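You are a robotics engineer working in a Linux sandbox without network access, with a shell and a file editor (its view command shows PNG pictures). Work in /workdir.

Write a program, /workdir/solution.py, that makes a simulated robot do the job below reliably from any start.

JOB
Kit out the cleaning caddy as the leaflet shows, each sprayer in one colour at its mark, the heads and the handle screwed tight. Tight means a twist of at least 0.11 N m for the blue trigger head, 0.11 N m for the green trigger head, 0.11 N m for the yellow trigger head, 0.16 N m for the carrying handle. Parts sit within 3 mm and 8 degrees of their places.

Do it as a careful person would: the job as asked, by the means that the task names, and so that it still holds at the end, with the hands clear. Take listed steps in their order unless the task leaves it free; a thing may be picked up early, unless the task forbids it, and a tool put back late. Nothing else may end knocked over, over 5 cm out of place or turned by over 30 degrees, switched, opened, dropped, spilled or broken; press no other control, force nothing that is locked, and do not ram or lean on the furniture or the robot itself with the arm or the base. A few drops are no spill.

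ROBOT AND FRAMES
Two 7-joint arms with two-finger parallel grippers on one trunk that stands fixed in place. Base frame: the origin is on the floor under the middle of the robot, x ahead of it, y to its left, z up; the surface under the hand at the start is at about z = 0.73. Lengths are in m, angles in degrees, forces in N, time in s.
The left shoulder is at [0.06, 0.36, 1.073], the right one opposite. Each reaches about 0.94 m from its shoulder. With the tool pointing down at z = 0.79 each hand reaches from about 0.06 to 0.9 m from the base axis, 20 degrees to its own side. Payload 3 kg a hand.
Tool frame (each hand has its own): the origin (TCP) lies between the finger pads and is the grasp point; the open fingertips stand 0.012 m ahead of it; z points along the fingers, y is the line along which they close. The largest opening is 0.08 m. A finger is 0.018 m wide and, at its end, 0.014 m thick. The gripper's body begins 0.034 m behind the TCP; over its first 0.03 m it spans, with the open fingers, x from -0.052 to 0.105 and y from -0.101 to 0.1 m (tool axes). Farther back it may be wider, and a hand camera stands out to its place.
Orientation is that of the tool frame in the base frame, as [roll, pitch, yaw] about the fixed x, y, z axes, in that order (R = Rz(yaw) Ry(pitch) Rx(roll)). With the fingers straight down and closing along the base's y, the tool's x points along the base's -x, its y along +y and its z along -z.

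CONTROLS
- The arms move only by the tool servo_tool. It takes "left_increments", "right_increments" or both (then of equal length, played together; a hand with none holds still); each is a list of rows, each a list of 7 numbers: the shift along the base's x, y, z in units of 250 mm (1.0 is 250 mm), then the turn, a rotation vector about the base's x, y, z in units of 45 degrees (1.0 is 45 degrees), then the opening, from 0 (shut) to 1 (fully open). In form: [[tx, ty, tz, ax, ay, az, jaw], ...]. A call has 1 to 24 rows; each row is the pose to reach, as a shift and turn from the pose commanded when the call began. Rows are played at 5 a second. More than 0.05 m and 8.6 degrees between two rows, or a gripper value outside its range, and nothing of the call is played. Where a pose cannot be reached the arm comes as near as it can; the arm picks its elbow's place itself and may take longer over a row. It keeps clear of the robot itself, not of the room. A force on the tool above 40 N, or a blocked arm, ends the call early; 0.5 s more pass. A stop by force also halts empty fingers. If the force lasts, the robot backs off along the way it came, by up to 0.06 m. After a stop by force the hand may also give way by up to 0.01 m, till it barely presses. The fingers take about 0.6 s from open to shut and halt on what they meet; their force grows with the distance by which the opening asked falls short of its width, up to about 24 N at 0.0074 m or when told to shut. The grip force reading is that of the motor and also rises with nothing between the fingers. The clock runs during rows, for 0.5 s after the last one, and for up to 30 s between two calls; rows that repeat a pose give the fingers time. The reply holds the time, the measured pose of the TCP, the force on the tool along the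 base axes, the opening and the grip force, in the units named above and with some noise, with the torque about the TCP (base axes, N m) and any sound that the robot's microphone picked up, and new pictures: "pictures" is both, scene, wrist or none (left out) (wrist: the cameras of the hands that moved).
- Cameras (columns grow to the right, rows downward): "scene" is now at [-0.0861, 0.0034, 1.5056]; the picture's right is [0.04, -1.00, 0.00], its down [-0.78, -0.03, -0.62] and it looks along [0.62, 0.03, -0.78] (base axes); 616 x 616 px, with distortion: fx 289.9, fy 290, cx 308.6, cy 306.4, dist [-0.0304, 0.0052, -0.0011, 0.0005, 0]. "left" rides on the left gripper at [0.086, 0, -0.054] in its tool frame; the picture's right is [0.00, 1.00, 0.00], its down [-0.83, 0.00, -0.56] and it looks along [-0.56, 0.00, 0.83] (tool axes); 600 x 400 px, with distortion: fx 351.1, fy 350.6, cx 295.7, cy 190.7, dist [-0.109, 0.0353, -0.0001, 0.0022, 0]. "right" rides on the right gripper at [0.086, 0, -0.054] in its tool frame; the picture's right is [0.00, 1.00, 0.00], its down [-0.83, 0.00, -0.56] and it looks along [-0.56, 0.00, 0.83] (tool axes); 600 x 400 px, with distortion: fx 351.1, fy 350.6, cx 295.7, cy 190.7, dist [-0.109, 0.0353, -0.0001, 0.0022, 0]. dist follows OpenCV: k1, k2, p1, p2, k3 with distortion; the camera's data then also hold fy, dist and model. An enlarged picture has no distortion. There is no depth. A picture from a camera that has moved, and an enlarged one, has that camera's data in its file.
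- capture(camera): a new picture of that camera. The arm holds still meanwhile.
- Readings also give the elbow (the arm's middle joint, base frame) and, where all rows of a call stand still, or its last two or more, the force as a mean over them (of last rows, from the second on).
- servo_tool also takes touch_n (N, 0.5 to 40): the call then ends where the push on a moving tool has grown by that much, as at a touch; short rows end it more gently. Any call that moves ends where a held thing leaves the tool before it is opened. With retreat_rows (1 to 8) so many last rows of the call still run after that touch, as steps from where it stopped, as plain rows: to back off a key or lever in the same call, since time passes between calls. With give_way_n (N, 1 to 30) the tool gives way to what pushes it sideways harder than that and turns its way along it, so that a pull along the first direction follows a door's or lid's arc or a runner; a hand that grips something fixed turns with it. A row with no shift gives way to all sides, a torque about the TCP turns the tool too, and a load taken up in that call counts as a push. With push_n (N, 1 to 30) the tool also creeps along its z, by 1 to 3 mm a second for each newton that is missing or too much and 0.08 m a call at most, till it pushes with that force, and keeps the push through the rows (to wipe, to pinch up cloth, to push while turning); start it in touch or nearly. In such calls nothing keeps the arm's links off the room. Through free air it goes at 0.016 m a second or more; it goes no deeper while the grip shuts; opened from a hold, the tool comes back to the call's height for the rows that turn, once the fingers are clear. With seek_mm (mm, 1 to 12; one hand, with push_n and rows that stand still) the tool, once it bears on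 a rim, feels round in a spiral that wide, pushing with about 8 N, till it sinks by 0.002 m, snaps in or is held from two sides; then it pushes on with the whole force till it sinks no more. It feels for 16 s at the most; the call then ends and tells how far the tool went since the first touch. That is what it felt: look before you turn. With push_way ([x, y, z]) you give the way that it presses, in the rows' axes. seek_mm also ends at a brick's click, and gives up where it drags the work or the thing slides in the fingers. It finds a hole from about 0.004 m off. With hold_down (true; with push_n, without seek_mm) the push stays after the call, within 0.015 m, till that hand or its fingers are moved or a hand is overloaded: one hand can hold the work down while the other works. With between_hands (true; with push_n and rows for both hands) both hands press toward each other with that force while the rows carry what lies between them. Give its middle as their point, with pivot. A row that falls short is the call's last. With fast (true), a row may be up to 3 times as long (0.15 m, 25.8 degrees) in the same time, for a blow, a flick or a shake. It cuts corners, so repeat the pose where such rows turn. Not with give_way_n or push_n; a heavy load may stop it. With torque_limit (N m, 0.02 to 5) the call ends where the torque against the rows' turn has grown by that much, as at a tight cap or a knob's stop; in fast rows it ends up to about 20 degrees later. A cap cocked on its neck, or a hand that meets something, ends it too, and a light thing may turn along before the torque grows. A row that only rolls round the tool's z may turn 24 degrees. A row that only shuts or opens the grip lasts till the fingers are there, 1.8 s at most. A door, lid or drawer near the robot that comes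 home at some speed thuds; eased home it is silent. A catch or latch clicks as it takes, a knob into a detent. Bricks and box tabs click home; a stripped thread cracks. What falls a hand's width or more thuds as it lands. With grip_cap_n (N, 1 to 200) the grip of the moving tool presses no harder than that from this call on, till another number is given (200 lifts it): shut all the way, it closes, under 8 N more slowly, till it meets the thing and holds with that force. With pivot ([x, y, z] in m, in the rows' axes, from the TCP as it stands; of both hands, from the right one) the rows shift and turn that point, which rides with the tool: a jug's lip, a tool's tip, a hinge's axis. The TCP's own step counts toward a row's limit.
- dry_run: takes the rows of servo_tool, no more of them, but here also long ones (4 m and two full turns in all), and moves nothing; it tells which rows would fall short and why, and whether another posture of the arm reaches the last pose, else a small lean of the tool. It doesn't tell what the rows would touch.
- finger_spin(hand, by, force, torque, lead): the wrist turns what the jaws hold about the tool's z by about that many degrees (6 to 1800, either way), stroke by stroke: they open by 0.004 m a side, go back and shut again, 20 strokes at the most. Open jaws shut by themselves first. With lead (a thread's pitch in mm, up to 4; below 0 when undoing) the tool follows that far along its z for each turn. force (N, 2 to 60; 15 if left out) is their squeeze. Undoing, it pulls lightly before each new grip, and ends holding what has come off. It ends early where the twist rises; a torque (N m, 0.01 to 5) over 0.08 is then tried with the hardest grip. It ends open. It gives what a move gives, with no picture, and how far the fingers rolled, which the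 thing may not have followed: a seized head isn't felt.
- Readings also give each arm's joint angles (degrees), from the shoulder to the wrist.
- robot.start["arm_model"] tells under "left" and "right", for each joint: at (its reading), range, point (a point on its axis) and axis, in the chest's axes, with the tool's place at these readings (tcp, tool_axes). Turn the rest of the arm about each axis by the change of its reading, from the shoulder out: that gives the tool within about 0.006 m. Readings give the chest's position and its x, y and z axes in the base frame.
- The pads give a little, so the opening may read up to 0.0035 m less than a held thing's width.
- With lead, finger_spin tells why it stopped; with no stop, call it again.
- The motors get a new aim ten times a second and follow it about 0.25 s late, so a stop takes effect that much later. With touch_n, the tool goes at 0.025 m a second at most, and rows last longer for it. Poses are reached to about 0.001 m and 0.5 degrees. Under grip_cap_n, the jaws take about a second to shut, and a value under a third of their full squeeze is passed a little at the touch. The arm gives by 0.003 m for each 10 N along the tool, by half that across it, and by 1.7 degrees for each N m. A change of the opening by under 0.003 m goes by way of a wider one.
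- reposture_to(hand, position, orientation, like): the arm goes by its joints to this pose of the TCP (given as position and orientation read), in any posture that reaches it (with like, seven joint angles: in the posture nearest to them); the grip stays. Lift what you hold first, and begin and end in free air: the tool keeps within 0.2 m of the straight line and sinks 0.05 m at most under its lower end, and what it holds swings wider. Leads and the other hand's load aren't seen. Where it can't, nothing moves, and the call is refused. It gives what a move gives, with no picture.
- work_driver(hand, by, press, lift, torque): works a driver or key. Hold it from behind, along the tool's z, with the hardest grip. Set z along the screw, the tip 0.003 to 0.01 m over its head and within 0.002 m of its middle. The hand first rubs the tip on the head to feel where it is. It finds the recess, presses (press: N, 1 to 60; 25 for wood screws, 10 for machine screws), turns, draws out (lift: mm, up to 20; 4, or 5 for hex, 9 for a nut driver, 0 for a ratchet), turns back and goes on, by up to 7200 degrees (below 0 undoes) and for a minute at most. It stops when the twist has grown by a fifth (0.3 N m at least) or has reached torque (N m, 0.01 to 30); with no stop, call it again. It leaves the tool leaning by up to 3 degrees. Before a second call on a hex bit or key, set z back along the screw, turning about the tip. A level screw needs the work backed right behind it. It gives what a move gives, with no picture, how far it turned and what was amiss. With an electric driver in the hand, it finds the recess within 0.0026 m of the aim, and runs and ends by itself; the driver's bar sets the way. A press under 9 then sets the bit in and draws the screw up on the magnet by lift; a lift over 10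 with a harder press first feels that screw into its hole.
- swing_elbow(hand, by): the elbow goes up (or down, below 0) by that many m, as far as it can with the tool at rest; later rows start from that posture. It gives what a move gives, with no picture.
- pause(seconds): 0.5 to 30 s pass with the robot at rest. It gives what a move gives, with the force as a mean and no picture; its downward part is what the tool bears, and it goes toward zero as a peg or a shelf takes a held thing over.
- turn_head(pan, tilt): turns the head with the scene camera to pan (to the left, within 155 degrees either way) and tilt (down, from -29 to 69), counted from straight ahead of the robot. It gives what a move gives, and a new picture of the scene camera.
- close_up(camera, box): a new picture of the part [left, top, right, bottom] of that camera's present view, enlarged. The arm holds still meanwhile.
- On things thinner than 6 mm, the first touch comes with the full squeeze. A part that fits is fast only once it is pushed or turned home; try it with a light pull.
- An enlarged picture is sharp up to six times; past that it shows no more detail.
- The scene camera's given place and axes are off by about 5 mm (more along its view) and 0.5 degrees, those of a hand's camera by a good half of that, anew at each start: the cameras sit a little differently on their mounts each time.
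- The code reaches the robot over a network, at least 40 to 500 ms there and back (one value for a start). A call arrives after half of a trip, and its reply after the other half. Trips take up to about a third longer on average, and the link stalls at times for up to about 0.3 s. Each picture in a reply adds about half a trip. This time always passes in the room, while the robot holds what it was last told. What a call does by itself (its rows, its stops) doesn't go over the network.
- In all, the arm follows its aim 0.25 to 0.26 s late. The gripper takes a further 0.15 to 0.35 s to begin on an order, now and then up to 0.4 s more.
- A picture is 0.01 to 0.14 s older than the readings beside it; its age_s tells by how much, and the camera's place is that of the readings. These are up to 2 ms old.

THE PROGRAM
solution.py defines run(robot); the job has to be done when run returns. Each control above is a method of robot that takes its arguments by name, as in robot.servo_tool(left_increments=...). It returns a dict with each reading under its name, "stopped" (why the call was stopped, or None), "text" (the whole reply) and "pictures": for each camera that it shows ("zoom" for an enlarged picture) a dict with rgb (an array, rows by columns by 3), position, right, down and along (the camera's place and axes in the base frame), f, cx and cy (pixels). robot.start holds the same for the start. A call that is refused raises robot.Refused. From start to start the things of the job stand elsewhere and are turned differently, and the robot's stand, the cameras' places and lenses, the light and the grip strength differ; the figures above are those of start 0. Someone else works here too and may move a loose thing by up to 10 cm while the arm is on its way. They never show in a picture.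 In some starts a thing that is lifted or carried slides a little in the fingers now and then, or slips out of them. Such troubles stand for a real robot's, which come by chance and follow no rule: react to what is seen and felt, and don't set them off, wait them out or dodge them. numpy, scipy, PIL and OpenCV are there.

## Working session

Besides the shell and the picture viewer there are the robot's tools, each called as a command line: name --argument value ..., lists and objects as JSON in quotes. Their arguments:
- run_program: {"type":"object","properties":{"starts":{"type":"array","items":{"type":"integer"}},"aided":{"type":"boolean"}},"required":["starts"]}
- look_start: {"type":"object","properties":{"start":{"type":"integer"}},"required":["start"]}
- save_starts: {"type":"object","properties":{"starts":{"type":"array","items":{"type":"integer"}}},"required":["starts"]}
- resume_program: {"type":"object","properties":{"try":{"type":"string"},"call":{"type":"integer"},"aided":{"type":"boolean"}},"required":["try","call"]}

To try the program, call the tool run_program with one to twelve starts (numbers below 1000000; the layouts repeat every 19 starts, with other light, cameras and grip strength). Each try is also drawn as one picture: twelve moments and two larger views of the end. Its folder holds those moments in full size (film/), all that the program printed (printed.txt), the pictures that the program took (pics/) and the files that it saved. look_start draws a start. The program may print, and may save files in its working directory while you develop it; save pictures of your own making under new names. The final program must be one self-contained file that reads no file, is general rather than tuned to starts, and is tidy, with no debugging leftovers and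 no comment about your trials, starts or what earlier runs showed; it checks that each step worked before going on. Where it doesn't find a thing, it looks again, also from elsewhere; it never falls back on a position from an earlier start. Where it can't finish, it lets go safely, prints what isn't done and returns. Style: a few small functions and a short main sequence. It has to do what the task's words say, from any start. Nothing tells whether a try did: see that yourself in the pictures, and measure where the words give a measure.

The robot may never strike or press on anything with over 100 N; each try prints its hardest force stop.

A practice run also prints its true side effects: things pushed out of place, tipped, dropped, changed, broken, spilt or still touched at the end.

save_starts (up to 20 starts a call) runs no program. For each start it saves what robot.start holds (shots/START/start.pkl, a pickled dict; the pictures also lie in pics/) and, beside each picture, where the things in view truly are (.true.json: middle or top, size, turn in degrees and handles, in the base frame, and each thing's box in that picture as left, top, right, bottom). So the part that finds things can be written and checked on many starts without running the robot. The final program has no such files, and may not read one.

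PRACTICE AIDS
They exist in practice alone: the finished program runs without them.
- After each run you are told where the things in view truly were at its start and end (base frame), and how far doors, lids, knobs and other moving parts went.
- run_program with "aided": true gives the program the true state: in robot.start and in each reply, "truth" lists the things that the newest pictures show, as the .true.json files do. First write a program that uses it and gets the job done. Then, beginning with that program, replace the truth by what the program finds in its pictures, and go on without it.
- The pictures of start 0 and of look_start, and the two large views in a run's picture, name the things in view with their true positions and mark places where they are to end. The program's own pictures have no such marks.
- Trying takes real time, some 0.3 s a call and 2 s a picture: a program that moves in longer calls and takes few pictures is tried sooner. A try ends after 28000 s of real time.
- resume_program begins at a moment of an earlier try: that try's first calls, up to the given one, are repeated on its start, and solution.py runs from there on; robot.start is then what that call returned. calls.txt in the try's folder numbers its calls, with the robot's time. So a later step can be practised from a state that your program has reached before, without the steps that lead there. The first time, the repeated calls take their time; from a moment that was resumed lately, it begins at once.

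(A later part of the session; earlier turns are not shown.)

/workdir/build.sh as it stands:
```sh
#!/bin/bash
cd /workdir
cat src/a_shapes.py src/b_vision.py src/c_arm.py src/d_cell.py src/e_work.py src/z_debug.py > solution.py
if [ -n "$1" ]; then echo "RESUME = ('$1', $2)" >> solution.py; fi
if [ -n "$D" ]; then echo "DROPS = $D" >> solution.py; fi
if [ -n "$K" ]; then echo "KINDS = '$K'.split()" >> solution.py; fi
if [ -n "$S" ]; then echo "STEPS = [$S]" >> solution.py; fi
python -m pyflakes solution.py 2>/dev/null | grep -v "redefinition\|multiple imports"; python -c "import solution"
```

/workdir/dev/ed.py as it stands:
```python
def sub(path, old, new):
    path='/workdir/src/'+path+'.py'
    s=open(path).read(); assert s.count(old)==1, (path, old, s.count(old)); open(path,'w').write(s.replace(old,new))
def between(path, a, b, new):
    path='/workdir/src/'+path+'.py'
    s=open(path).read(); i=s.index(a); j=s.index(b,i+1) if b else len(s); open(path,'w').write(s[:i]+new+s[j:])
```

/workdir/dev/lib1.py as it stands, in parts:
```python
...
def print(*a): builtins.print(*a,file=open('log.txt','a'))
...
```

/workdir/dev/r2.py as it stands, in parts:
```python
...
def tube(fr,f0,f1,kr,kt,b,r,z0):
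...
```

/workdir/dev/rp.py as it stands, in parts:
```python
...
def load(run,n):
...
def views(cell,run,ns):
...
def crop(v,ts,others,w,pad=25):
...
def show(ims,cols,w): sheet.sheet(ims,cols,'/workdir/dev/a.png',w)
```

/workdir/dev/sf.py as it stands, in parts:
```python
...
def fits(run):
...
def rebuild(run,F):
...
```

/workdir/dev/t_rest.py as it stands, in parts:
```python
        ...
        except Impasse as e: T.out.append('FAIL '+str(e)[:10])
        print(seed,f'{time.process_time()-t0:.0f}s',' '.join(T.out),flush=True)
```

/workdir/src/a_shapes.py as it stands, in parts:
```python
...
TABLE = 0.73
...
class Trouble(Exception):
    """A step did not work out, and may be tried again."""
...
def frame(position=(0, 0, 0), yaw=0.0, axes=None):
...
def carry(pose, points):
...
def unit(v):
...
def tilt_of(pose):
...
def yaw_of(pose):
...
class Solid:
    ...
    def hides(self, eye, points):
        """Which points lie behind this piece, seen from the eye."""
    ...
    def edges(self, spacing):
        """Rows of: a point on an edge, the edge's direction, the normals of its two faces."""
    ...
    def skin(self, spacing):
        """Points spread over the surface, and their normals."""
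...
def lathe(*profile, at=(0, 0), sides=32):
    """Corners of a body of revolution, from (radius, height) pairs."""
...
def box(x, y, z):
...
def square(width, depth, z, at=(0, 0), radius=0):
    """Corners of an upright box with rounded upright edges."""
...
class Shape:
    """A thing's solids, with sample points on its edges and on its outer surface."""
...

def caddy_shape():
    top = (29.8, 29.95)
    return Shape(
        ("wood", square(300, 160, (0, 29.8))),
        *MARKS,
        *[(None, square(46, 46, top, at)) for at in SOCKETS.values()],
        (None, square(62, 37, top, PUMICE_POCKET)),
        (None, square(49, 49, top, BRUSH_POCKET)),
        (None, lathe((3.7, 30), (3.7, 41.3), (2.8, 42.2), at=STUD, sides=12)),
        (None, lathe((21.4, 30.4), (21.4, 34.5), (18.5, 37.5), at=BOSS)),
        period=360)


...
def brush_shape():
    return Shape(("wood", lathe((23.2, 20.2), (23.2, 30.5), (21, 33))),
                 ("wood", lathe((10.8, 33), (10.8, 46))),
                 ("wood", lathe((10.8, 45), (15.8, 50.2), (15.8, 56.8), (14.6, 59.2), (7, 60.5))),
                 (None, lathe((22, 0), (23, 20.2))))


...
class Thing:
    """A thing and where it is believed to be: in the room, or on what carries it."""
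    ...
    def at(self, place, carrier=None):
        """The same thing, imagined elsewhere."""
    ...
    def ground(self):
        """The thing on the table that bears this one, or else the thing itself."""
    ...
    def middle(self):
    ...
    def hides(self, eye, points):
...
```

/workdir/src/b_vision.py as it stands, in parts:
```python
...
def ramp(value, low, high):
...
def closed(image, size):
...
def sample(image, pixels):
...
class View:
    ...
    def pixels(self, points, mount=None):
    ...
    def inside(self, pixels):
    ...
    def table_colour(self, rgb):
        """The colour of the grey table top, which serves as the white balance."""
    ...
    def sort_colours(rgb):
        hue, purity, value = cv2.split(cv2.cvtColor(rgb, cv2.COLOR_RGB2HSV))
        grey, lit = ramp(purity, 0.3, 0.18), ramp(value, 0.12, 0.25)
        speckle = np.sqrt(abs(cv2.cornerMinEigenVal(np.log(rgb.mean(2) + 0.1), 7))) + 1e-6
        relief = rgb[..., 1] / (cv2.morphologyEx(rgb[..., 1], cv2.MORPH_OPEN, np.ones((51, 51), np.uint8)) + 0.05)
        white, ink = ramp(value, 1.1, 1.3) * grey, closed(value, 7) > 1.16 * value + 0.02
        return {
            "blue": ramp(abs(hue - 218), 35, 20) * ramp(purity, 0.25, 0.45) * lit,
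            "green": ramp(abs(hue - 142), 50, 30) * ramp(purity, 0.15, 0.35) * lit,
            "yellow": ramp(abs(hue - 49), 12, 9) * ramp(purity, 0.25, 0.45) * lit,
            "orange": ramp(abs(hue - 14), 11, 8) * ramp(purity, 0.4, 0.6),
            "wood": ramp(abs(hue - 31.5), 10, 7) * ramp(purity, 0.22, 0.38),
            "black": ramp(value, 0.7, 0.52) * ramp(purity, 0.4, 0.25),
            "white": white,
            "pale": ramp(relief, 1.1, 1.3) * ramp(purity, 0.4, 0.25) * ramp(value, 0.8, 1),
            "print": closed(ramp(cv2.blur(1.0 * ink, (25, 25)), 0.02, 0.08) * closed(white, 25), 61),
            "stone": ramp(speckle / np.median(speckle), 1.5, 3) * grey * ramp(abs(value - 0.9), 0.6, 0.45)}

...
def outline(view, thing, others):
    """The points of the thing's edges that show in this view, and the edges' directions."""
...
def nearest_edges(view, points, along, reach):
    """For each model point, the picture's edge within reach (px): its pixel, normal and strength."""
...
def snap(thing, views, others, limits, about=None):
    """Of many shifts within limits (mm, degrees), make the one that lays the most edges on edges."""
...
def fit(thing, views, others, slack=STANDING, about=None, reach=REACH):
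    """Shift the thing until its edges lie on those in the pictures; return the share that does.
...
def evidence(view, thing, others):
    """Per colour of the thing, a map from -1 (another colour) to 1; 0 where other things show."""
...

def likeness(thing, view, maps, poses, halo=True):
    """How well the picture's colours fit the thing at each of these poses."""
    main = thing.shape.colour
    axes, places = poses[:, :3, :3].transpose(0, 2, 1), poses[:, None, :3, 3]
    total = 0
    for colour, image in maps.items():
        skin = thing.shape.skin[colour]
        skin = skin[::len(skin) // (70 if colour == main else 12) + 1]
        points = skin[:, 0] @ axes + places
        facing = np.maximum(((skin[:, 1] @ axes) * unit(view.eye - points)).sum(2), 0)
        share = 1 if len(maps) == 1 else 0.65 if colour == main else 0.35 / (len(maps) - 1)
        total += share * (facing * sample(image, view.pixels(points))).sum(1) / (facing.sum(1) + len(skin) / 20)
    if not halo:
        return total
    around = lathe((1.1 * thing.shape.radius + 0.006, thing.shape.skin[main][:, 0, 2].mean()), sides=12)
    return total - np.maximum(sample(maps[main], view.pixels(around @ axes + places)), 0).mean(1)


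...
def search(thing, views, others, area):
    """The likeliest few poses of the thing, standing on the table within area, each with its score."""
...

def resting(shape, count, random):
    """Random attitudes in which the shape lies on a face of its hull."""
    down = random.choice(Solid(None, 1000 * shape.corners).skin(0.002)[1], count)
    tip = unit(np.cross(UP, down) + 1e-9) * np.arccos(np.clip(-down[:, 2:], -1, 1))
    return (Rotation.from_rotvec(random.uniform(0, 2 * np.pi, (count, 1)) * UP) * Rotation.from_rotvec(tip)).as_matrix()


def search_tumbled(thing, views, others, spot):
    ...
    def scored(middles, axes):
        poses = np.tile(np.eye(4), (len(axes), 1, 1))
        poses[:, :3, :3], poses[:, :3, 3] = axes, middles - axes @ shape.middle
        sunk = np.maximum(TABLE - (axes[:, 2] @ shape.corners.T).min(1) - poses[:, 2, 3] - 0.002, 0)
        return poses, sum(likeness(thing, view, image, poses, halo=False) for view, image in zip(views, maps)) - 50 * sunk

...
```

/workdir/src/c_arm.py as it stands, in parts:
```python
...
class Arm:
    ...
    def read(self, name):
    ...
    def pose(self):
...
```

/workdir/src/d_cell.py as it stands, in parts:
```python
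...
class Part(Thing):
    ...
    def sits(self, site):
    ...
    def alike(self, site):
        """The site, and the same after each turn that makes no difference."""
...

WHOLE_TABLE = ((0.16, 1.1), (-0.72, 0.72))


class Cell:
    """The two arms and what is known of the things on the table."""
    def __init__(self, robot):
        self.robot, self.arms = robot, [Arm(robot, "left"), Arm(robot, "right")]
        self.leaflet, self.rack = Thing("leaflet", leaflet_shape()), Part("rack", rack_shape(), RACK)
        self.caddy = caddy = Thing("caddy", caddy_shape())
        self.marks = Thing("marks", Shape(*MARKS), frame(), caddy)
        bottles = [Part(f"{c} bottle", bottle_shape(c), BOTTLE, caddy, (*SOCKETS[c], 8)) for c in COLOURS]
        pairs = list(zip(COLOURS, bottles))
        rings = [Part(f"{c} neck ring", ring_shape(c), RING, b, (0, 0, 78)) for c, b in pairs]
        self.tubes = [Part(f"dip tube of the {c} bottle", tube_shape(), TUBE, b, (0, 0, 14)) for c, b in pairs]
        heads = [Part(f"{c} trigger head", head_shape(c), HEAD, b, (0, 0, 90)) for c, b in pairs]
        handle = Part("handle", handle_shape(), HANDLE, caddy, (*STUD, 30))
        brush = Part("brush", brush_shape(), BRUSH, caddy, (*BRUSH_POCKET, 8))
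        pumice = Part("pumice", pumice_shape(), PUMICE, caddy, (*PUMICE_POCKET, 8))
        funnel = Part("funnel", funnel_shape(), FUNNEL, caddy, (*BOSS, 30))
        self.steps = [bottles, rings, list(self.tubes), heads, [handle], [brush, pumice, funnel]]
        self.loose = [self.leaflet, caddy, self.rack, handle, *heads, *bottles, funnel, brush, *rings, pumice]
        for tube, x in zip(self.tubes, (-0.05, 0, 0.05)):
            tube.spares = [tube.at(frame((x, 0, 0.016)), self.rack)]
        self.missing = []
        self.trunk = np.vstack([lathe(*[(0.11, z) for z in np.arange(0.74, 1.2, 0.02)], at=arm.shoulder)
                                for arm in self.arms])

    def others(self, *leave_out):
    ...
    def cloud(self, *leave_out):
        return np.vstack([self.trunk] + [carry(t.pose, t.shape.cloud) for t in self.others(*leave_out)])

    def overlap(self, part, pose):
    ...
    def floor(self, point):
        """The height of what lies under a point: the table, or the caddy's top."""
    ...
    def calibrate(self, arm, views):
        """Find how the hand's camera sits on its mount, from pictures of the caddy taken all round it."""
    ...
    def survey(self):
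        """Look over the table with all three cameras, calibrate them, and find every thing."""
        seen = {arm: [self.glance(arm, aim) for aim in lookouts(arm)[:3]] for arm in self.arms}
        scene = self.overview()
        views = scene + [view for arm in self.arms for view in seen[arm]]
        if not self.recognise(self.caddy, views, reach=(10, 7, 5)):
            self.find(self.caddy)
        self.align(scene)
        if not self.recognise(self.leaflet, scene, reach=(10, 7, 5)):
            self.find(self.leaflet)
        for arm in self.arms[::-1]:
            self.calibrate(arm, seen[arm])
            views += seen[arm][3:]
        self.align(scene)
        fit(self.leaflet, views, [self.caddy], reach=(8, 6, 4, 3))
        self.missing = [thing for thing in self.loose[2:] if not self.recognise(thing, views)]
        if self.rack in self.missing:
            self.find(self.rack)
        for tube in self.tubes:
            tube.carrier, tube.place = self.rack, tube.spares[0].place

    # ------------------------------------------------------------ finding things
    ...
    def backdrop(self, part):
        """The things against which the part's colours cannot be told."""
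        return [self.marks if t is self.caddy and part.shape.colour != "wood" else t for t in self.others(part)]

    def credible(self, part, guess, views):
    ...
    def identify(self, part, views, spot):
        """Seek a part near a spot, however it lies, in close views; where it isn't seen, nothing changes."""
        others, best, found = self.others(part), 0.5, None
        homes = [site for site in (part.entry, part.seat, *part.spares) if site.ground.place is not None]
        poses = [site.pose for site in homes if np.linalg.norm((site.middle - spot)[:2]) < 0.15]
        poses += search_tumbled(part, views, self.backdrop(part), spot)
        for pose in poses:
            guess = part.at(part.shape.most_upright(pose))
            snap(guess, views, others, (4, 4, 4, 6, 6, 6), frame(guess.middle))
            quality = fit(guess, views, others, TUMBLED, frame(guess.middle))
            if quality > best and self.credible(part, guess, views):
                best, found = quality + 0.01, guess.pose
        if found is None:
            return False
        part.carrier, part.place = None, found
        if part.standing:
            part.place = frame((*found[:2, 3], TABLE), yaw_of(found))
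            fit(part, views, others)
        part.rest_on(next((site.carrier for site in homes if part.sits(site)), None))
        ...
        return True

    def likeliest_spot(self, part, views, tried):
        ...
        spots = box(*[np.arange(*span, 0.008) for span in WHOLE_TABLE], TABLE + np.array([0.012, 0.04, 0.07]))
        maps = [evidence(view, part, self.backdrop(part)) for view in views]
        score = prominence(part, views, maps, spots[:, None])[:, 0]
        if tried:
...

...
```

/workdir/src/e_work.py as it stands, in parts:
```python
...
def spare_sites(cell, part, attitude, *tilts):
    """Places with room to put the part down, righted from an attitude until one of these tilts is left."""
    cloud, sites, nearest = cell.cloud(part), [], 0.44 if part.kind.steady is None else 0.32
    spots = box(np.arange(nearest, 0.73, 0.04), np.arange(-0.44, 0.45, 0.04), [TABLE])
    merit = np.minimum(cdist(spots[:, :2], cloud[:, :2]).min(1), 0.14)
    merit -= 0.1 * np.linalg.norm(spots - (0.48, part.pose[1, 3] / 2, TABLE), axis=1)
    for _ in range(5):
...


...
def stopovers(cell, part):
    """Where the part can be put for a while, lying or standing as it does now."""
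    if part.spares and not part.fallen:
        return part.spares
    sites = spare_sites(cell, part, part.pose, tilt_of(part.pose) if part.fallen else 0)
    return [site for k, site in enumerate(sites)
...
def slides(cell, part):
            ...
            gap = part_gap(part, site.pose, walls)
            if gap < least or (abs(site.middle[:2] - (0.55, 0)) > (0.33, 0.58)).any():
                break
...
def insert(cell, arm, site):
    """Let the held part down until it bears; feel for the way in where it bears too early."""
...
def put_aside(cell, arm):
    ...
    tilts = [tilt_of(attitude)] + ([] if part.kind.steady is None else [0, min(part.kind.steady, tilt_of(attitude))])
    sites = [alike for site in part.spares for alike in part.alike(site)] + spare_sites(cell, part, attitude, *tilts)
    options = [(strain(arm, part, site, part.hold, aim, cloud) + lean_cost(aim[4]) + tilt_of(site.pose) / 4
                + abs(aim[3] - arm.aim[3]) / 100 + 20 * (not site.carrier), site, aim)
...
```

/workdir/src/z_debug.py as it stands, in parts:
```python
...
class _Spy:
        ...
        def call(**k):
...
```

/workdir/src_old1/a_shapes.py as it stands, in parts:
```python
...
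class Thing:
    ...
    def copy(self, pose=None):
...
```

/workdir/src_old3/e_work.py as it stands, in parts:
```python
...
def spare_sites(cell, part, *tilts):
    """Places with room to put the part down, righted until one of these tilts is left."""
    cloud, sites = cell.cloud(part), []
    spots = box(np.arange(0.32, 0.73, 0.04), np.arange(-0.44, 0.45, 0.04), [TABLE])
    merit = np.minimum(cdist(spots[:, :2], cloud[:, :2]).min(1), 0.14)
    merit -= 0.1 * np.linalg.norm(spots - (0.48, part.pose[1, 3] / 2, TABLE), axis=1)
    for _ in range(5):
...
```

View /workdir/dev/a.png

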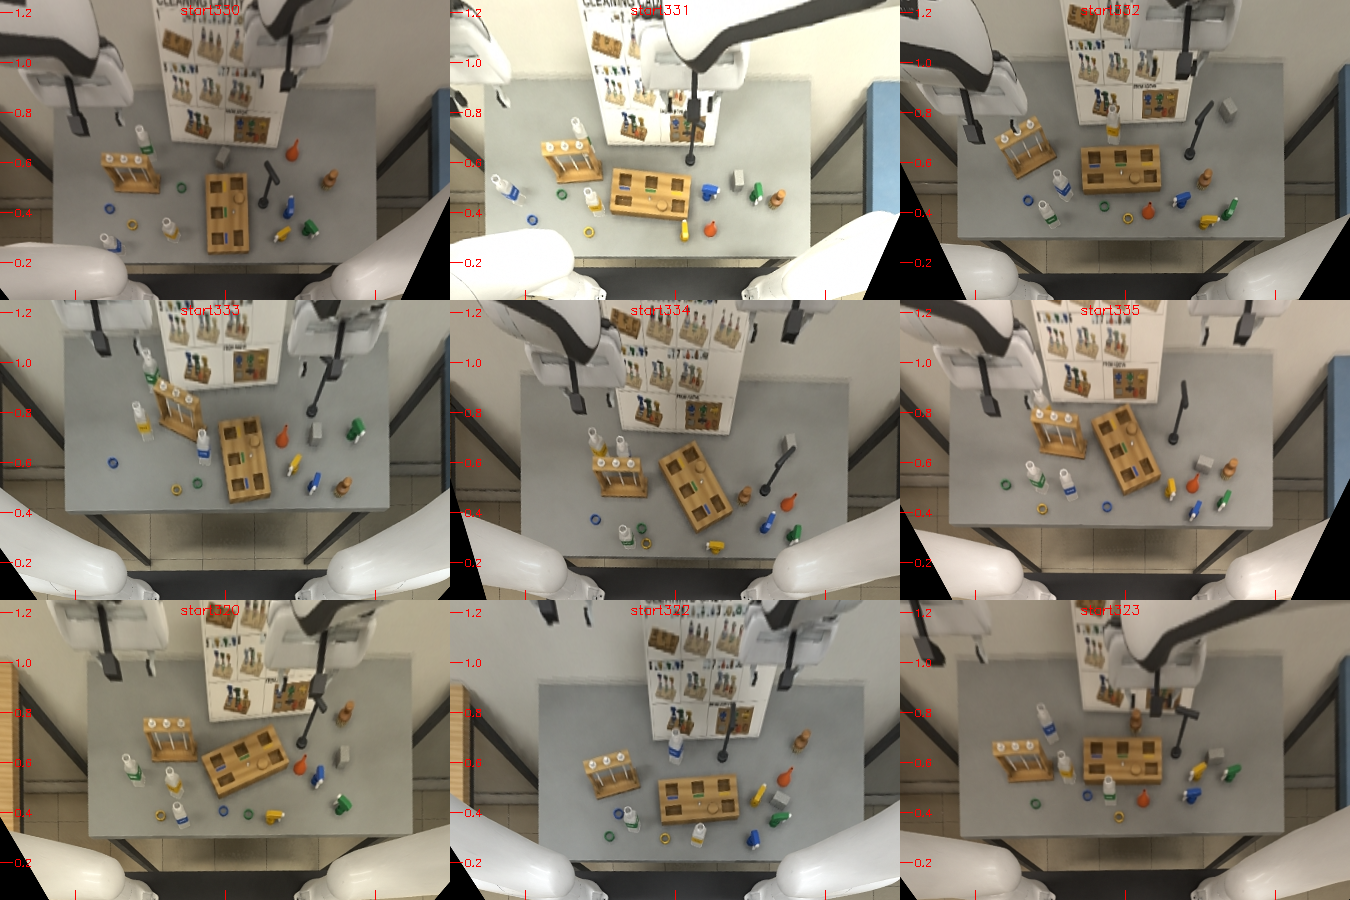

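```bash
cd /workdir; cat > dev/t_tab2.py <<'E'
import sys; sys.path.insert(0,'/workdir/dev')
from sf import *
np.set_printoptions(precision=2,suppress=True)
shape=Shape((None,square(700,1300,(-0.2,0))),period=180)
for run in sys.argv[1:]:
    Fs=fits(run); F=[F for F in Fs if len(F['views'])==14 and F['name'] not in('leaflet','caddy')][-1]
    t,V,O,P=rebuild(run,F); O.append(t); leaf=[o for o in O if o.name=='leaflet'][0]
    T=Thing('table',shape,frame((leaf.pose[0,3]-0.2,leaf.pose[1,3],TABLE)))
    snap(T,V[:2],O,(80,100,0,0,0,3)); a=T.pose[:2,3].copy(); q=fit(T,V,O,reach=(20,12,8,6))
    qs=[]
    for side in ((1,0),(-1,0),(0,1),(0,-1)):
        ms=[]
        for v in V:
            pts,al=outline(v,T,O); loc=carry(np.linalg.inv(T.pose),pts); k=(loc[:,:2]@side>(0.349 if side[0] else 0.649))
            if k.sum()>2:
                px,ac,s=nearest_edges(v,pts[k],al[k],8); d=((v.pixels(pts[k]+0.001*np.r_[side,0])-v.pixels(pts[k]))*ac).sum(1); ms+=list((((px-v.pixels(pts[k]))*ac).sum(1)/d)[s>0.7])
        qs.append(np.median(ms) if ms else np.nan)
    print(run[4:],'leaf',leaf.pose[:2,3],f'{yaw_of(leaf.pose):.0f}','off',(T.pose-leaf.pose)[:2,3],'snap err',(a-T.pose[:2,3])*1000//1,f'yaw {yaw_of(T.pose):.1f} q {q:.2f}',np.round(qs))
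E
python dev/t_tab2.py 028_start33{0,1,2,3,4,5} 027_start32{0,1,2,3} 025_start30{0,4,5} 026_start31{0,1} 022_start20{1,2,3,4}
```

```text
Traceback (most recent call last):
  File "/workdir/dev/t_tab2.py", line 9, in <module>
    snap(T,V[:2],O,(80,100,0,0,0,3)); a=T.pose[:2,3].copy(); q=fit(T,V,O,reach=(20,12,8,6))
    ~~~~^^^^^^^^^^^^^^^^^^^^^^^^^^^^
  File "<string>", line 469, in snap
  File "<string>", line 438, in outline
IndexError: boolean index did not match indexed array along axis 1; size of axis is 71 but size of corresponding boolean axis is 6
```

```bash
cd /workdir; sed -i 's/(-0.2,0)/(-1,0)/' dev/t_tab2.py; python dev/t_tab2.py 028_start33{0,1,2,3,4,5} 027_start32{0,1,2,3} 025_start30{0,4,5} 026_start31{0,1} 022_start20{1,2,3,4}
```

```text
start330 leaf [0.75 0.  ] -4 off [-0.19  0.05] snap err [ 0. -2.] yaw 0.2 q 0.88 [-2. -0. -2. -1.]
start331 leaf [0.72 0.05] -0 off [-0.16  0.05] snap err [-1. -1.] yaw 0.0 q 0.81 [-0.  0. -1. -0.]
start332 leaf [ 0.83 -0.04] 2 off [-0.17  0.04] snap err [-2. -1.] yaw -0.0 q 0.94 [-1.  0. -0. -1.]
start333 leaf [0.96 0.01] 3 off [-0.2  -0.01] snap err [-1.  1.] yaw 0.0 q 0.94 [-0. -0. -1. -0.]
start334 leaf [ 0.77 -0.01] -2 off [-0.21 -0.04] snap err [-1. -1.] yaw 0.0 q 0.88 [-1. -0. -1. -1.]
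start335 leaf [0.92 0.08] -0 off [-0.21 -0.03] snap err [-1.  1.] yaw -0.2 q 0.91 [ 0.  0.  1. -0.]
start320 leaf [ 0.85 -0.14] 5 off [-0.19  0.04] snap err [0. 0.] yaw 0.1 q 0.95 [-0.  0.  0. -0.]
start321 leaf [0.82 0.03] -0 off [-0.21 -0.08] snap err [-2.  0.] yaw -0.0 q 0.83 [-1.  0. -0. -1.]
start322 leaf [ 0.76 -0.11] 2 off [-0.2   0.01] snap err [-1.  0.] yaw 0.0 q 0.87 [-1. -0. -0. -2.]
start323 leaf [ 0.86 -0.07] -3 off [-0.2   0.07] snap err [ 0. -3.] yaw 0.0 q 0.93 [-0.  0. -0. -0.]
start300 leaf [ 0.76 -0.04] 4 off [-0.2   0.04] snap err [-1.  0.] yaw -0.0 q 0.84 [-1. -0. -0. -0.]
start304 leaf [ 0.86 -0.07] -3 off [-0.2   0.07] snap err [-1. -1.] yaw 0.0 q 0.90 [-1.  0. -1. -2.]
start305 leaf [0.81 0.1 ] -0 off [-0.2  -0.01] snap err [-1. -3.] yaw 0.0 q 0.86 [-1. -0. -2. -0.]
start310 leaf [0.73 0.01] 0 off [-0.12 -0.06] snap err [-6.  1.] yaw 0.0 q 0.91 [-1. -0. -1. -1.]
start311 leaf [0.76 0.01] -4 off [-0.2   0.04] snap err [0. 1.] yaw -0.1 q 0.83 [-1. -0.  0. -0.]
start201 leaf [ 0.77 -0.01] -2 off [-0.21 -0.04] snap err [-1. -1.] yaw 0.0 q 0.89 [-1. -0. -0.  0.]
start202 leaf [0.92 0.08] -0 off [-0.21 -0.03] snap err [-1. -1.] yaw -0.0 q 0.93 [-0. -0.  0.  0.]
start203 leaf [ 0.76 -0.06] -1 off [-0.2   0.01] snap err [-1.  1.] yaw 0.0 q 0.85 [-1.  0. -0. -1.]
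start204 leaf [0.8  0.02] -1 off [-0.19 -0.07] snap err [-1. -1.] yaw 0.0 q 0.86 [-2. -0. -0. -1.]
```

```bash
cd /workdir; cat > dev/e1.py <<'E'
import sys; sys.path.insert(0,'dev')
from ed import *
C='d_cell'; W='e_work'
sub('a_shapes','''def caddy_shape():''','''def table_shape():
    return Shape((None, square(700, 1300, (-1, 0))), period=180)


def caddy_shape():''')
sub(C,'''        self.trunk = np.vstack([lathe(*[(0.11, z) for z in np.arange(0.74, 1.2, 0.02)], at=arm.shoulder)
                                for arm in self.arms])
''','''        self.table = Thing("table", table_shape())
        self.trunk = np.vstack([lathe(*[(0.11, z) for z in np.arange(0.74, 1.2, 0.02)], at=arm.shoulder)
                                for arm in self.arms])
''')
sub(C,'''        return np.vstack([self.trunk] + [carry(t.pose, t.shape.cloud) for t in self.others(*leave_out)])
''','''        """Points on all that the hands have to keep clear of."""
        wall = [] if self.table.place is None else [carry(self.table.pose, WALL)]
        return np.vstack([self.trunk, *wall, *[carry(t.pose, t.shape.cloud) for t in self.others(*leave_out)]])

    def inland(self, points):
        """How far these points lie within the table's edges."""
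        return (self.table.shape.corners.max(0) - abs(carry(np.linalg.inv(self.table.pose), points)))[..., :2].min(-1)
''')
sub(C,'''WHOLE_TABLE = ((0.16, 1.1), (-0.72, 0.72))
''','''WHOLE_TABLE = ((0.16, 1.1), (-0.75, 0.75))
WALL = box([0.37], np.arange(-0.7, 0.7, 0.025), np.arange(0, 0.6, 0.025))  # behind the table, from its middle
''')
sub(C,'''        for arm in self.arms[::-1]:
            self.calibrate(arm, seen[arm])
''','''        self.table.place = frame((*self.leaflet.pose[:2, 3] - (0.18, 0), TABLE))
        snap(self.table, scene, self.others(), (110, 120, 0, 0, 0, 3))
        if fit(self.table, views, self.others(), reach=(20, 12, 8)) < 0.4:
            raise Trouble("the table's edges are not seen clearly")
        for arm in self.arms[::-1]:
            self.calibrate(arm, seen[arm])
''')
sub(C,'''        maps = [evidence(view, part, self.backdrop(part)) for view in views]
        score = prominence''','''        spots = spots[self.inland(spots) > 0]
        maps = [evidence(view, part, self.backdrop(part)) for view in views]
        score = prominence''')
sub(W,'''    cloud, sites, nearest = cell.cloud(part), [], 0.44 if part.kind.steady is None else 0.32
    spots = box(np.arange(nearest, 0.73, 0.04), np.arange(-0.44, 0.45, 0.04), [TABLE])
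''','''    cloud, sites = cell.cloud(part), []
    spots = box(np.arange(0.32, 0.81, 0.04), np.arange(-0.48, 0.49, 0.04), [TABLE])
    spots = spots[cell.inland(spots) > (0.2 if part.kind.steady is None else 0.05 + part.shape.top / 2)]
''')
sub(W,"if gap < least or (abs(site.middle[:2] - (0.55, 0)) > (0.33, 0.58)).any():","if gap < least or cell.inland(site.middle) < min(cell.inland(part.middle), 0.1) or site.middle[0] > 0.88:")
E
python dev/e1.py && ./build.sh; cat dev/t_find.py | cut -c1-250; sed -n 1,22p dev/rp.py | cut -c1-250
```

```text
import os
from rp import *
import re
def cases(runs):
    for run in runs:
        L=open(f'/workdir/runs/{run}/log.txt').read()
        for m in re.finditer(r'\[(\d+) \d+\] HARNESS (.*?) \d+ \d+ \[',L): yield run,int(m[1])+2,m[2]
def truth(run,ns,p):
    key=p.name.replace(" bottle","-banded bottle") if "tube" not in p.name else "dip tube"
    return [t for n in ns for t in call(run,n).get('truth',[]) if key in t['name']]
_fit=fit; Q=[]
def fit(t,*a,**k):
    q=_fit(t,*a,**k); Q.append((round(q,2),t.pose)); return q
if __name__=='__main__':
  ims=[]
  for run,n,name in cases(sys.argv[1:]):
    cell=load(run,n); p=cell.by[name]; ns=[k for k in range(n+1,n+26) if os.path.exists(f'/workdir/runs/{run}/call{k:04d}.pkl')]
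    end=[int(m[1]) for m in re.finditer(r'\[(\d+) \d+\] identified',open(f'/workdir/runs/{run}/log.txt').read()) if int(m[1])>n][:1]
    V=views(cell,run,[k for k in ns if not end or k<=end[0]]); last=p.middle; spot=np.r_[last[:2],cell.floor(last)+0.02]; tried=[]
    for k in range(3):
        # the four recorded views that are aimed nearest to the spot
        close=V[:4] if k==0 else sorted(V,key=lambda v:np.linalg.norm(np.cross(v.given[:3,2],spot-v.eye)))[:4]
        Q.clear(); t0=time.process_time(); ok=cell.identify(p,close,spot); tried.append(spot)
        print(run[9:],name[-14:],k,spot,ok,[q for q,_ in Q],f'{time.process_time()-t0:.1f}s',end=' ')
        if ok: print(p.middle,round(tilt_of(p.pose)),p.carrier and p.carrier.name); ims.append(crop(close[0],[p],cell.others(p),200)); break
        print(); spot=cell.likeliest_spot(p,V[:4*k+4],tried)
        if spot is None: break
  show(ims,8,200)
import sys,time; sys.path.insert(0,'/workdir/dev')
from tv2 import *
exec(src('a_shapes','b_vision','c_arm','d_cell','e_work')); g=globals()
np.set_printoptions(precision=2,suppress=True,linewidth=200)
def note(*a): pass
class Fake:
    def __init__(s,st): s.start=st
def load(run,n):
    cell=Cell(Fake(pickle.load(open(f'/workdir/runs/{run}/call0000.pkl','rb'))))
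    f=[f for f in sorted(glob.glob(f'/workdir/runs/{run}/state*.pkl')) if int(f[-8:-4])<=n][-1]
    st=pickle.load(open(f,'rb')); by={t.name:t for t in cell.loose+cell.tubes}; by[None]=None
    for a in cell.arms: vars(a).update(st['arms'][a.side]); by[a.side]=a; a.reply=call(run,int(f[-8:-4]))
    for name,d in st['things'].items(): vars(by[name]).update({**d,'carrier':by[d['carrier']]})
    for t in cell.loose+cell.tubes:
        if t.carrier in cell.arms: t.rest_on(None)
    for s in cell.steps: s[:]=[p for p in s if p.name in st['todo']]
    cell.by=by; return cell
def views(cell,run,ns):
    out=[]
    for n in ns:
        r=call(run,n)
        for a in cell.arms:
```

```bash
cd /workdir; cat > dev/t_id.py <<'E'
# identify benchmark on recorded drops: t_id.py PART_OF_N [filter]
import os,re,sys; sys.path.insert(0,'/workdir/dev')
from rp import *
if os.environ.get('PATCH'): exec(open(os.environ['PATCH']).read(),Cell.identify.__globals__)
def events():
    for d in sorted(glob.glob('/workdir/runs/02[5-9]_*')+glob.glob('/workdir/runs/0[3-9]?_*')):
        if not os.path.exists(d+'/log.txt'): continue
        L=open(d+'/log.txt').read(); run=os.path.basename(d)
        for m in re.finditer(r'\[(\d+) \d+\] SETBACK (test drop|stopped.*held thing)',L):
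            name=re.findall(r'\] plan (.*?) (?:left|right) ',L[:m.start()])[-1]; n=int(m[1])
            nxt=re.search(r'\[(\d+) \d+\] (identified '+name+r' [\d.]+ \[(.*?)\] ([\d.]+)|plan )',L[m.end():])
            yield run,n,name,int(nxt[1]) if nxt else n+60,nxt
def true_place(cell,run,n,end,p):
    key=p.name.replace(" bottle","-banded bottle") if "tube" not in p.name else "dip tube"
    for k in range(end,n,-1):
        try: T=[t for t in call(run,k).get('truth') or [] if key in t['name']]
        except FileNotFoundError: continue
        T=[t for t in T if all(np.linalg.norm(carry(o.pose,np.array([0,0,.051]))-t['centre'])>0.012 for o in cell.tubes if o is not p)] if 'tube' in key else T
        if T: return np.array(T[0]['centre']),T[0]['tilt']
    return None,None
if __name__=='__main__':
  i,N=map(int,sys.argv[1].split('/'))
  for run,n,name,end,m in [e for e in events() if len(sys.argv)<3 or re.search(sys.argv[2],e[0]+e[2])][i::N]:
    cell=load(run,n); p=cell.by[name]; c,tilt=true_place(cell,run,n,end,p)
    mid=(p.shape.corners.max(0)+p.shape.corners.min(0))/2
    V=views(cell,run,[k for k in range(n+1,min(end,n+40)+1) if os.path.exists(f'/workdir/runs/{run}/call{k:04d}.pkl')])
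    if c is None and m and m[3]: c0=np.array(m[3].split(),float)/1000
    elif c is None: print(run,name,'no truth'); continue
    else: c0=c
    spot=np.r_[c0[:2]+0.01,cell.floor(c0)+0.02]
    close=sorted(V,key=lambda v:np.linalg.norm(np.cross(v.given[:3,2],c0-v.eye))+0.3*np.linalg.norm(c0-v.eye))[:4]
    t0=time.process_time(); ok=cell.identify(p,close,spot); got=carry(p.pose,mid) if c is not None else p.pose[:3,3]
    err=np.linalg.norm(got-c0)*1000; t=tilt if c is not None else float(m[4])
    good=ok and err<5 and (abs(tilt_of(p.pose)-t)<8 or p.shape.flips>1)
    print('ok ' if good else 'BAD' if ok else 'NOT',run[2:3]+run[9:],n,name.split()[-1] if 'tube' not in name else 'tube',f'{t:.0f}',f'h{(c0[2]-TABLE)*1000:.0f}',*([f'e{err:.0f} t{tilt_of(p.pose):.0f}'] if ok and not good else []),f'{time.process_time()-t0:.0f}s',flush=True)
E
cat > dev/id.sh <<'E'
export OMP_NUM_THREADS=1; cd /workdir
(timeout 570 python dev/t_id.py 0/2 $1 > /tmp/a.txt 2>&1 & timeout 570 python dev/t_id.py 1/2 $1 > /tmp/b.txt 2>&1; wait)
cat /tmp/a.txt /tmp/b.txt | grep -c "^ok"; cat /tmp/a.txt /tmp/b.txt | grep -v "^ok" | sort | tail -30
E
time bash dev/id.sh; cat /tmp/a.txt /tmp/b.txt | grep "^ok" | awk '{a[$4]=a[$4]" "$5"/"$6} END{for(k in a) print k,a[k]}'
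```

```text
54
BAD 5304 125 tube 116 h37 e11 t116 2s
NOT 5302 369 brush 89 h24 3s
NOT 8330 124 head 136 h26 3s
NOT 8331 241 brush 71 h38 0s
NOT 8335 95 tube 0 h67 0s
funnel  0/h29
ring  0/h4 0/h4 0/h4 0/h4
tube  0/h67 0/h67 0/h67 0/h67 0/h67 84/h8 84/h8 84/h38 112/h35 84/h8 65/h24 84/h38 0/h67 84/h8 84/h8 12/h70 0/h67 107/h24 0/h67 84/h8 0/h67 0/h67 84/h8 110/h33 84/h8 64/h24 112/h35 84/h8 64/h24
brush  94/h23 0/h60
pumice  0/h18 90/h17 0/h18
head  24/h27 0/h26 82/h30 180/h27 79/h31
bottle  0/h52 0/h52 0/h82 0/h52 114/h33 90/h22 0/h52
handle  95/h22 0/h30 88/h35
real	1m52.064s
user	3m14.015s
sys	0m4.199s
```

```bash
cd /workdir; cat > dev/t_br.py <<'E'
import os,re,sys; sys.path.insert(0,'/workdir/dev')
from t_id import *
ims=[]
for run,n,name,end,m in [e for e in events() if 'brush' in e[2]]:
    cell=load(run,n); p=cell.by[name]; c,tilt=true_place(cell,run,n,end,p)
    ns=[k for k in range(n+1,min(end,n+40)+1) if os.path.exists(f'/workdir/runs/{run}/call{k:04d}.pkl') and call(run,k).get('pictures')]
    V=[(k,views(cell,run,[k])[0]) for k in ns]
    for k,v in sorted(V,key=lambda kv:np.linalg.norm(np.cross(kv[1].given[:3,2],c-kv[1].eye))+0.3*np.linalg.norm(c-kv[1].eye))[:2]:
        rgb=list(call(run,k)['pictures'].values())[0]['rgb']; u=v.pixels(c); M=np.array([[1,0,100-u[0]],[0,1,100-u[1]]],float)
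        f=cv2.GaussianBlur(rgb.astype(np.float32),(0,0),1); f/=v.table_colour(f); h,s,val=cv2.split(cv2.cvtColor(f,cv2.COLOR_RGB2HSV))
        hm=cv2.applyColorMap(np.clip((h-22)*255/20,0,255).astype(np.uint8),cv2.COLORMAP_JET)*(s>0.25)[...,None].astype(np.uint8)
        ims+=[cv2.warpAffine(x,M,(200,200)) for x in (rgb[...,::-1],hm,cv2.cvtColor((v.colours['stone']*255).astype(np.uint8),cv2.COLOR_GRAY2BGR))][:2]
show(ims,4,200)
E
python dev/t_br.py
```

```text
(no output)
```

View /workdir/dev/a.png

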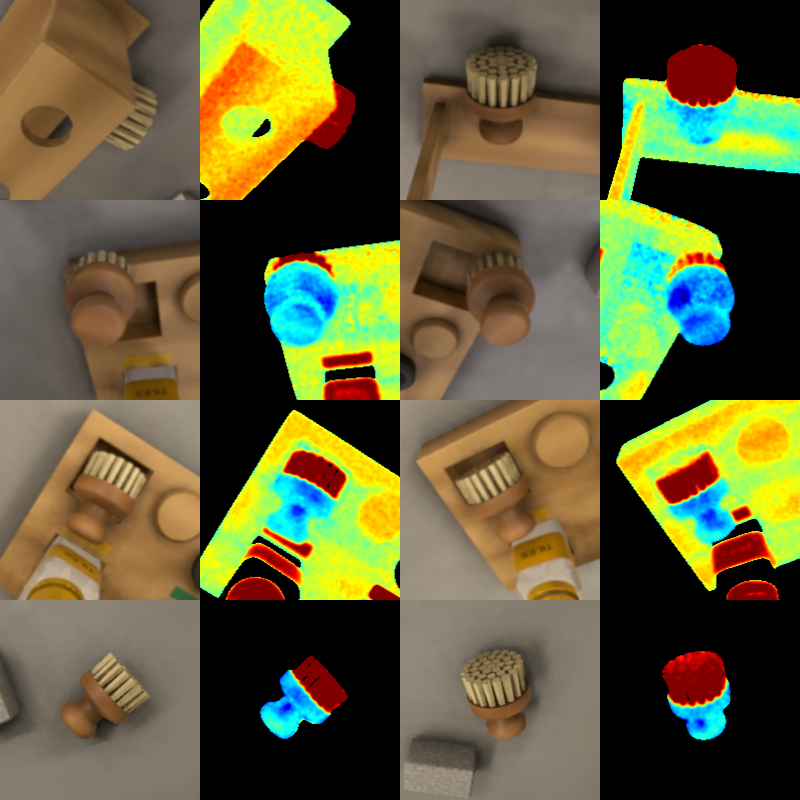

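```bash
cd /workdir; cat > dev/t_br2.py <<'E'
import sys; sys.path.insert(0,'/workdir/dev')
from sf import *
np.set_printoptions(precision=2,suppress=True,linewidth=200)
def stats(t,V,P,O,sel):
    out=[]
    for v,p in zip(V,P):
        f=cv2.GaussianBlur(p['rgb'].astype(np.float32),(0,0),0.7); f/=v.table_colour(f); hsv=cv2.cvtColor(f,cv2.COLOR_RGB2HSV)
        sk=t.shape.skin[sel]; pts=carry(t.pose,sk[:,0]); nn=sk[:,1]@t.pose[:3,:3].T; k=((nn*unit(v.eye-pts)).sum(1)>0.5)&v.inside(v.pixels(pts))
        for o in [t,*O,*v.fingers]:
            if k.any(): k&=~o.hides(v.eye,pts+0.001*nn)
        if k.sum()>5: out.append(sample(hsv,v.pixels(pts[k])[None])[0])
    a=np.vstack(out); return np.percentile(a[:,0],(15,50,85)).round().astype(int),np.percentile(a[:,1],(15,85))
for run in sys.argv[1:]:
    Fs=fits(run); F=max([F for F in Fs if len(F['views'])==14 and F['name']=='brush'],key=lambda F:F['q'])
    t,V,O,P=rebuild(run,F); c=[o for o in O if o.name=='caddy'][0]
    print(run[9:],*stats(t,V[2:],P[2:],O,'wood'),'bristle',*stats(t,V[2:],P[2:],O,None),'caddy',*stats(c,V[2:],P[2:],[o for o in O if o is not c],'wood'))
E
python dev/t_br2.py 028_start33{0,1,2,3,4,5} 027_start32{0,1,2,3} 025_start30{0,1,2,3,4,5} 022_start20{1,2,3}
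```

```text
330 [26 28 29] [0.43 0.56] bristle [34 41 43] [0.19 0.41] caddy [33 34 35] [0.41 0.5 ]
331 [26 29 30] [0.42 0.54] bristle [41 44 45] [0.18 0.35] caddy [34 35 36] [0.4  0.49]
332 [26 28 29] [0.44 0.59] bristle [38 42 43] [0.26 0.47] caddy [34 35 36] [0.42 0.51]
333 [25 28 30] [0.4  0.55] bristle [37 41 43] [0.2 0.4] caddy [34 35 36] [0.41 0.51]
334 [27 28 29] [0.45 0.61] bristle [36 39 41] [0.31 0.55] caddy [34 35 36] [0.41 0.51]
335 [26 28 30] [0.43 0.55] bristle [38 41 43] [0.03 0.37] caddy [34 35 36] [0.41 0.51]
320 [27 28 30] [0.48 0.58] bristle [40 42 44] [0.23 0.37] caddy [34 35 36] [0.42 0.51]
321 [26 29 30] [0.44 0.6 ] bristle [38 41 43] [0.26 0.43] caddy [34 35 36] [0.42 0.5 ]
322 [27 28 29] [0.48 0.58] bristle [40 42 44] [0.24 0.35] caddy [33 34 35] [0.42 0.51]
323 [27 29 30] [0.5  0.63] bristle [37 40 41] [0.27 0.43] caddy [34 35 36] [0.43 0.52]
300 [26 28 29] [0.46 0.6 ] bristle [36 40 41] [0.28 0.48] caddy [34 35 36] [0.41 0.5 ]
301 [27 28 30] [0.48 0.6 ] bristle [38 41 42] [0.25 0.41] caddy [34 35 36] [0.42 0.51]
302 [26 28 30] [0.45 0.61] bristle [38 41 42] [0.27 0.44] caddy [34 35 35] [0.43 0.51]
303 [27 28 30] [0.46 0.57] bristle [40 42 43] [0.23 0.34] caddy [34 35 36] [0.42 0.5 ]
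304 [27 28 29] [0.49 0.61] bristle [36 39 41] [0.27 0.42] caddy [34 35 36] [0.43 0.51]
305 [27 28 29] [0.47 0.59] bristle [37 41 42] [0.25 0.42] caddy [34 35 36] [0.41 0.5 ]
201 [27 28 29] [0.47 0.61] bristle [35 39 41] [0.31 0.54] caddy [33 34 35] [0.43 0.52]
202 [27 28 29] [0.45 0.57] bristle [37 41 45] [0.03 0.4 ] caddy [33 34 35] [0.43 0.52]
203 [26 29 30] [0.44 0.58] bristle [40 42 44] [0.23 0.4 ] caddy [33 34 35] [0.43 0.51]
```

```bash
cd /workdir; cat > dev/e1.py <<'E'
import sys; sys.path.insert(0,'dev')
from ed import *
C='d_cell'; W='e_work'
sub('a_shapes','''        ("wood", lathe((23.2, 20.2), (23.2, 30.5), (21, 33))),
        ("wood", lathe((10.8, 33), (10.8, 46))),
        ("wood", lathe((10.8, 45), (15.8, 50.2), (15.8, 56.8), (14.6, 59.2), (7, 60.5))),
'''.replace('        ("wood", lathe((23.2','    return Shape(("wood", lathe((23.2').replace('\n        (','\n                 (')+'''                 (None, lathe((22, 0), (23, 20.2))))''',
'''    return Shape(("beech", lathe((23.2, 20.2), (23.2, 30.5), (21, 33))),
                 ("beech", lathe((10.8, 33), (10.8, 46))),
                 ("beech", lathe((10.8, 45), (15.8, 50.2), (15.8, 56.8), (14.6, 59.2), (7, 60.5))),
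                 ("straw", lathe((22, 0), (23, 20.2))))''')
sub('b_vision','''            "black": ramp''','''            "beech": ramp(abs(hue - 26), 6.5, 4.5) * ramp(purity, 0.25, 0.38),
            "straw": closed(ramp(abs(hue - 43.5), 7.5, 5) * ramp(abs(purity - 0.37), 0.22, 0.14), 5),
            "black": ramp''')
sub(C,'''        """The things against which the part's colours cannot be told."""
        return [self.marks if t is self.caddy and part.shape.colour != "wood" else t for t in self.others(part)]
''','''        """The things against which a part's colours cannot be told."""
        return [self.marks, *self.others(part, self.caddy, self.rack)]

    def homes(self, part):
        """The vacant sites that are made for the part."""
        sites = [site for site in (part.entry, part.seat, *part.spares) if site.ground.place is not None]
        twins = [other for other in self.others(part) if other in self.tubes and part in self.tubes]
        return [site for site in sites if not any(twin.sits(site) for twin in twins)]
''')
sub(C,'''        homes = [site for site in (part.entry, part.seat, *part.spares) if site.ground.place is not None]
''','''        homes = self.homes(part)
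''')
sub(C,'''        for tube, x in zip(self.tubes, (-0.05, 0, 0.05)):
            tube.spares = [tube.at(frame((x, 0, 0.016)), self.rack)]
''','''        for tube in self.tubes:
            tube.spares = [tube.at(frame((x, 0, 0.016)), self.rack) for x in (-0.05, 0, 0.05)]
''')
sub(C,'''        for tube in self.tubes:
            tube.carrier, tube.place = self.rack, tube.spares[0].place
''','''        for tube, hole in zip(self.tubes, self.tubes[0].spares):
            tube.carrier, tube.place = self.rack, hole.place
''')
sub(W,'''    if part.spares and not part.fallen:
        return part.spares
''','''    if part.spares and not part.fallen:
        return [site for site in cell.homes(part) if site in part.spares]
''')
sub(W,'''    sites = [alike for site in part.spares for alike in part.alike(site)] + spare_sites(cell, part, attitude, *tilts)
''','''    sites = [alike for site in cell.homes(part) if site in part.spares for alike in part.alike(site)]
    sites += spare_sites(cell, part, attitude, *tilts)
''')
sub('b_vision','def likeness(thing, view, maps, poses, halo=True):','def likeness(thing, view, maps, poses, halo=True, doubt=0.05):')
sub('b_vision','(facing.sum(1) + len(skin) / 20)','(facing.sum(1) + len(skin) * doubt)')
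sub('b_vision','sum(likeness(thing, view, image, poses, halo=False) for view, image in zip(views, maps)) - 50 * sunk','sum(likeness(thing, view, image, poses, False, DD) * (1 + 4 * DD) for view, image in zip(views, maps)) - 50 * sunk')
sub('b_vision','def resting(','DD = 0.05\ndef resting(')
E
python dev/e1.py && ./build.sh; bash dev/id.sh; echo "DD=1" > /tmp/p.py; PATCH=/tmp/p.py bash dev/id.sh
```

```text
57
BAD 7322 138 tube 64 h24 e36 t63 3s
NOT 8330 124 head 136 h26 3s
57
BAD 5304 125 tube 116 h37 e6 t116 3s
BAD 7322 138 tube 64 h24 e9 t65 3s
```

```bash
cd /workdir; sed -i 's/c0\[:2\]+0.01,/c0[:2]+eval(os.environ.get("OFF","0.01")),/' dev/t_id.py; for dd in 0.3 1; do echo "DD=$dd" > /tmp/p.py; OFF="np.array([-0.02,0.015])" PATCH=/tmp/p.py bash dev/id.sh; done; python dev/t_s.py "(0.85,)" 028_start33{0,1,2,3} 027_start32{0,2} | grep brush
```

```text
56
BAD 7321 109 tube 110 h33 e32 t108 2s
BAD 7322 138 tube 64 h24 e30 t73 3s
NOT 8330 124 head 136 h26 3s
56
BAD 7321 109 tube 110 h33 e32 t108 2s
BAD 7322 138 tube 64 h24 e29 t65 3s
NOT 8330 124 head 136 h26 3s
('brush', 0.85) [1.4 1.6 1.7] 1.91
```

```bash
cd /workdir; cat > /tmp/p.py <<'E'
DD=1
_f=fit
def fit(t,V,*a,**k):
    q=_f(t,V,*a,**k); print('   ',round(q,2),(carry(t.pose,(t.shape.corners.max(0)+t.shape.corners.min(0))/2)*1000).round(),t.pose[:3,2].round(2)); import builtins; builtins.LAST=(t,V); return q
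E
cat >> dev/t_id.py <<'E'
    if os.environ.get('SHOW'): print(c0); IM=globals().get('IM',[])+[crop(v,[p],cell.others(p),250) for v in close]; show(IM,4,250)
E
SHOW=1 OFF="np.array([-0.02,0.015])" PATCH=/tmp/p.py python dev/t_id.py 0/1 "start321dip tube of the green|start322dip tube of the yellow|start330green"
```

```text
    0.72 [464.  92. 764.] [-0.68 -0.66 -0.33]
    0.73 [464.  92. 764.] [-0.68 -0.66 -0.33]
    0.44 [437.  67. 759.] [-0.73 -0.67 -0.13]
    0.38 [464.  92. 764.] [0.67 0.66 0.33]
    0.31 [446.  72. 787.] [-0.36 -0.33 -0.87]
    0.32 [446.  72. 758.] [0.66 0.72 0.2 ]
    0.32 [445.  69. 788.] [-0.04  0.1  -0.99]
    0.77 [443.  71. 754.] [-0.68 -0.67 -0.32]
BAD 7321 109 tube 110 h33 e32 t108 3s
[0.47 0.09 0.76]
    0.25 [535. 184. 800.] [-0.25  0.16  0.96]
    0.27 [510. 234. 794.] [-0.05  0.14  0.99]
    0.59 [481.  73. 767.] [-0.12 -0.9   0.42]
    0.56 [482.  73. 765.] [-0.12 -0.92  0.38]
    0.58 [481.  72. 767.] [-0.13 -0.89  0.43]
    0.45 [485.  31. 800.] [-0.12  0.75 -0.65]
    0.58 [483.  90. 759.] [-0.13 -0.9   0.42]
    0.59 [480.  67. 771.] [-0.13 -0.88  0.45]
    0.54 [481.  73. 765.] [-0.14 -0.92  0.37]
    0.34 [480.  70. 762.] [ 0.19  0.91 -0.36]
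BAD 7322 138 tube 64 h24 e29 t65 4s
[0.48 0.1  0.75]
    0.3 [ 658. -202.  755.] [-0.1   0.1  -0.99]
    0.42 [ 657. -199.  760.] [-0.22 -0.23 -0.95]
    0.26 [ 660. -198.  755.] [ 0.22  0.67 -0.71]
    0.26 [ 664. -194.  747.] [-0.11  0.8  -0.6 ]
    0.28 [ 661. -194.  757.] [ 0.01  0.1  -0.99]
    0.28 [ 653. -184.  756.] [ 0.08 -0.22  0.97]
    0.27 [ 655. -189.  756.] [-0.09 -0.01  1.  ]
    0.3 [ 666. -191.  744.] [-0.3   0.86 -0.41]
NOT 8330 124 head 136 h26 4s
[ 0.66 -0.2   0.76]
```

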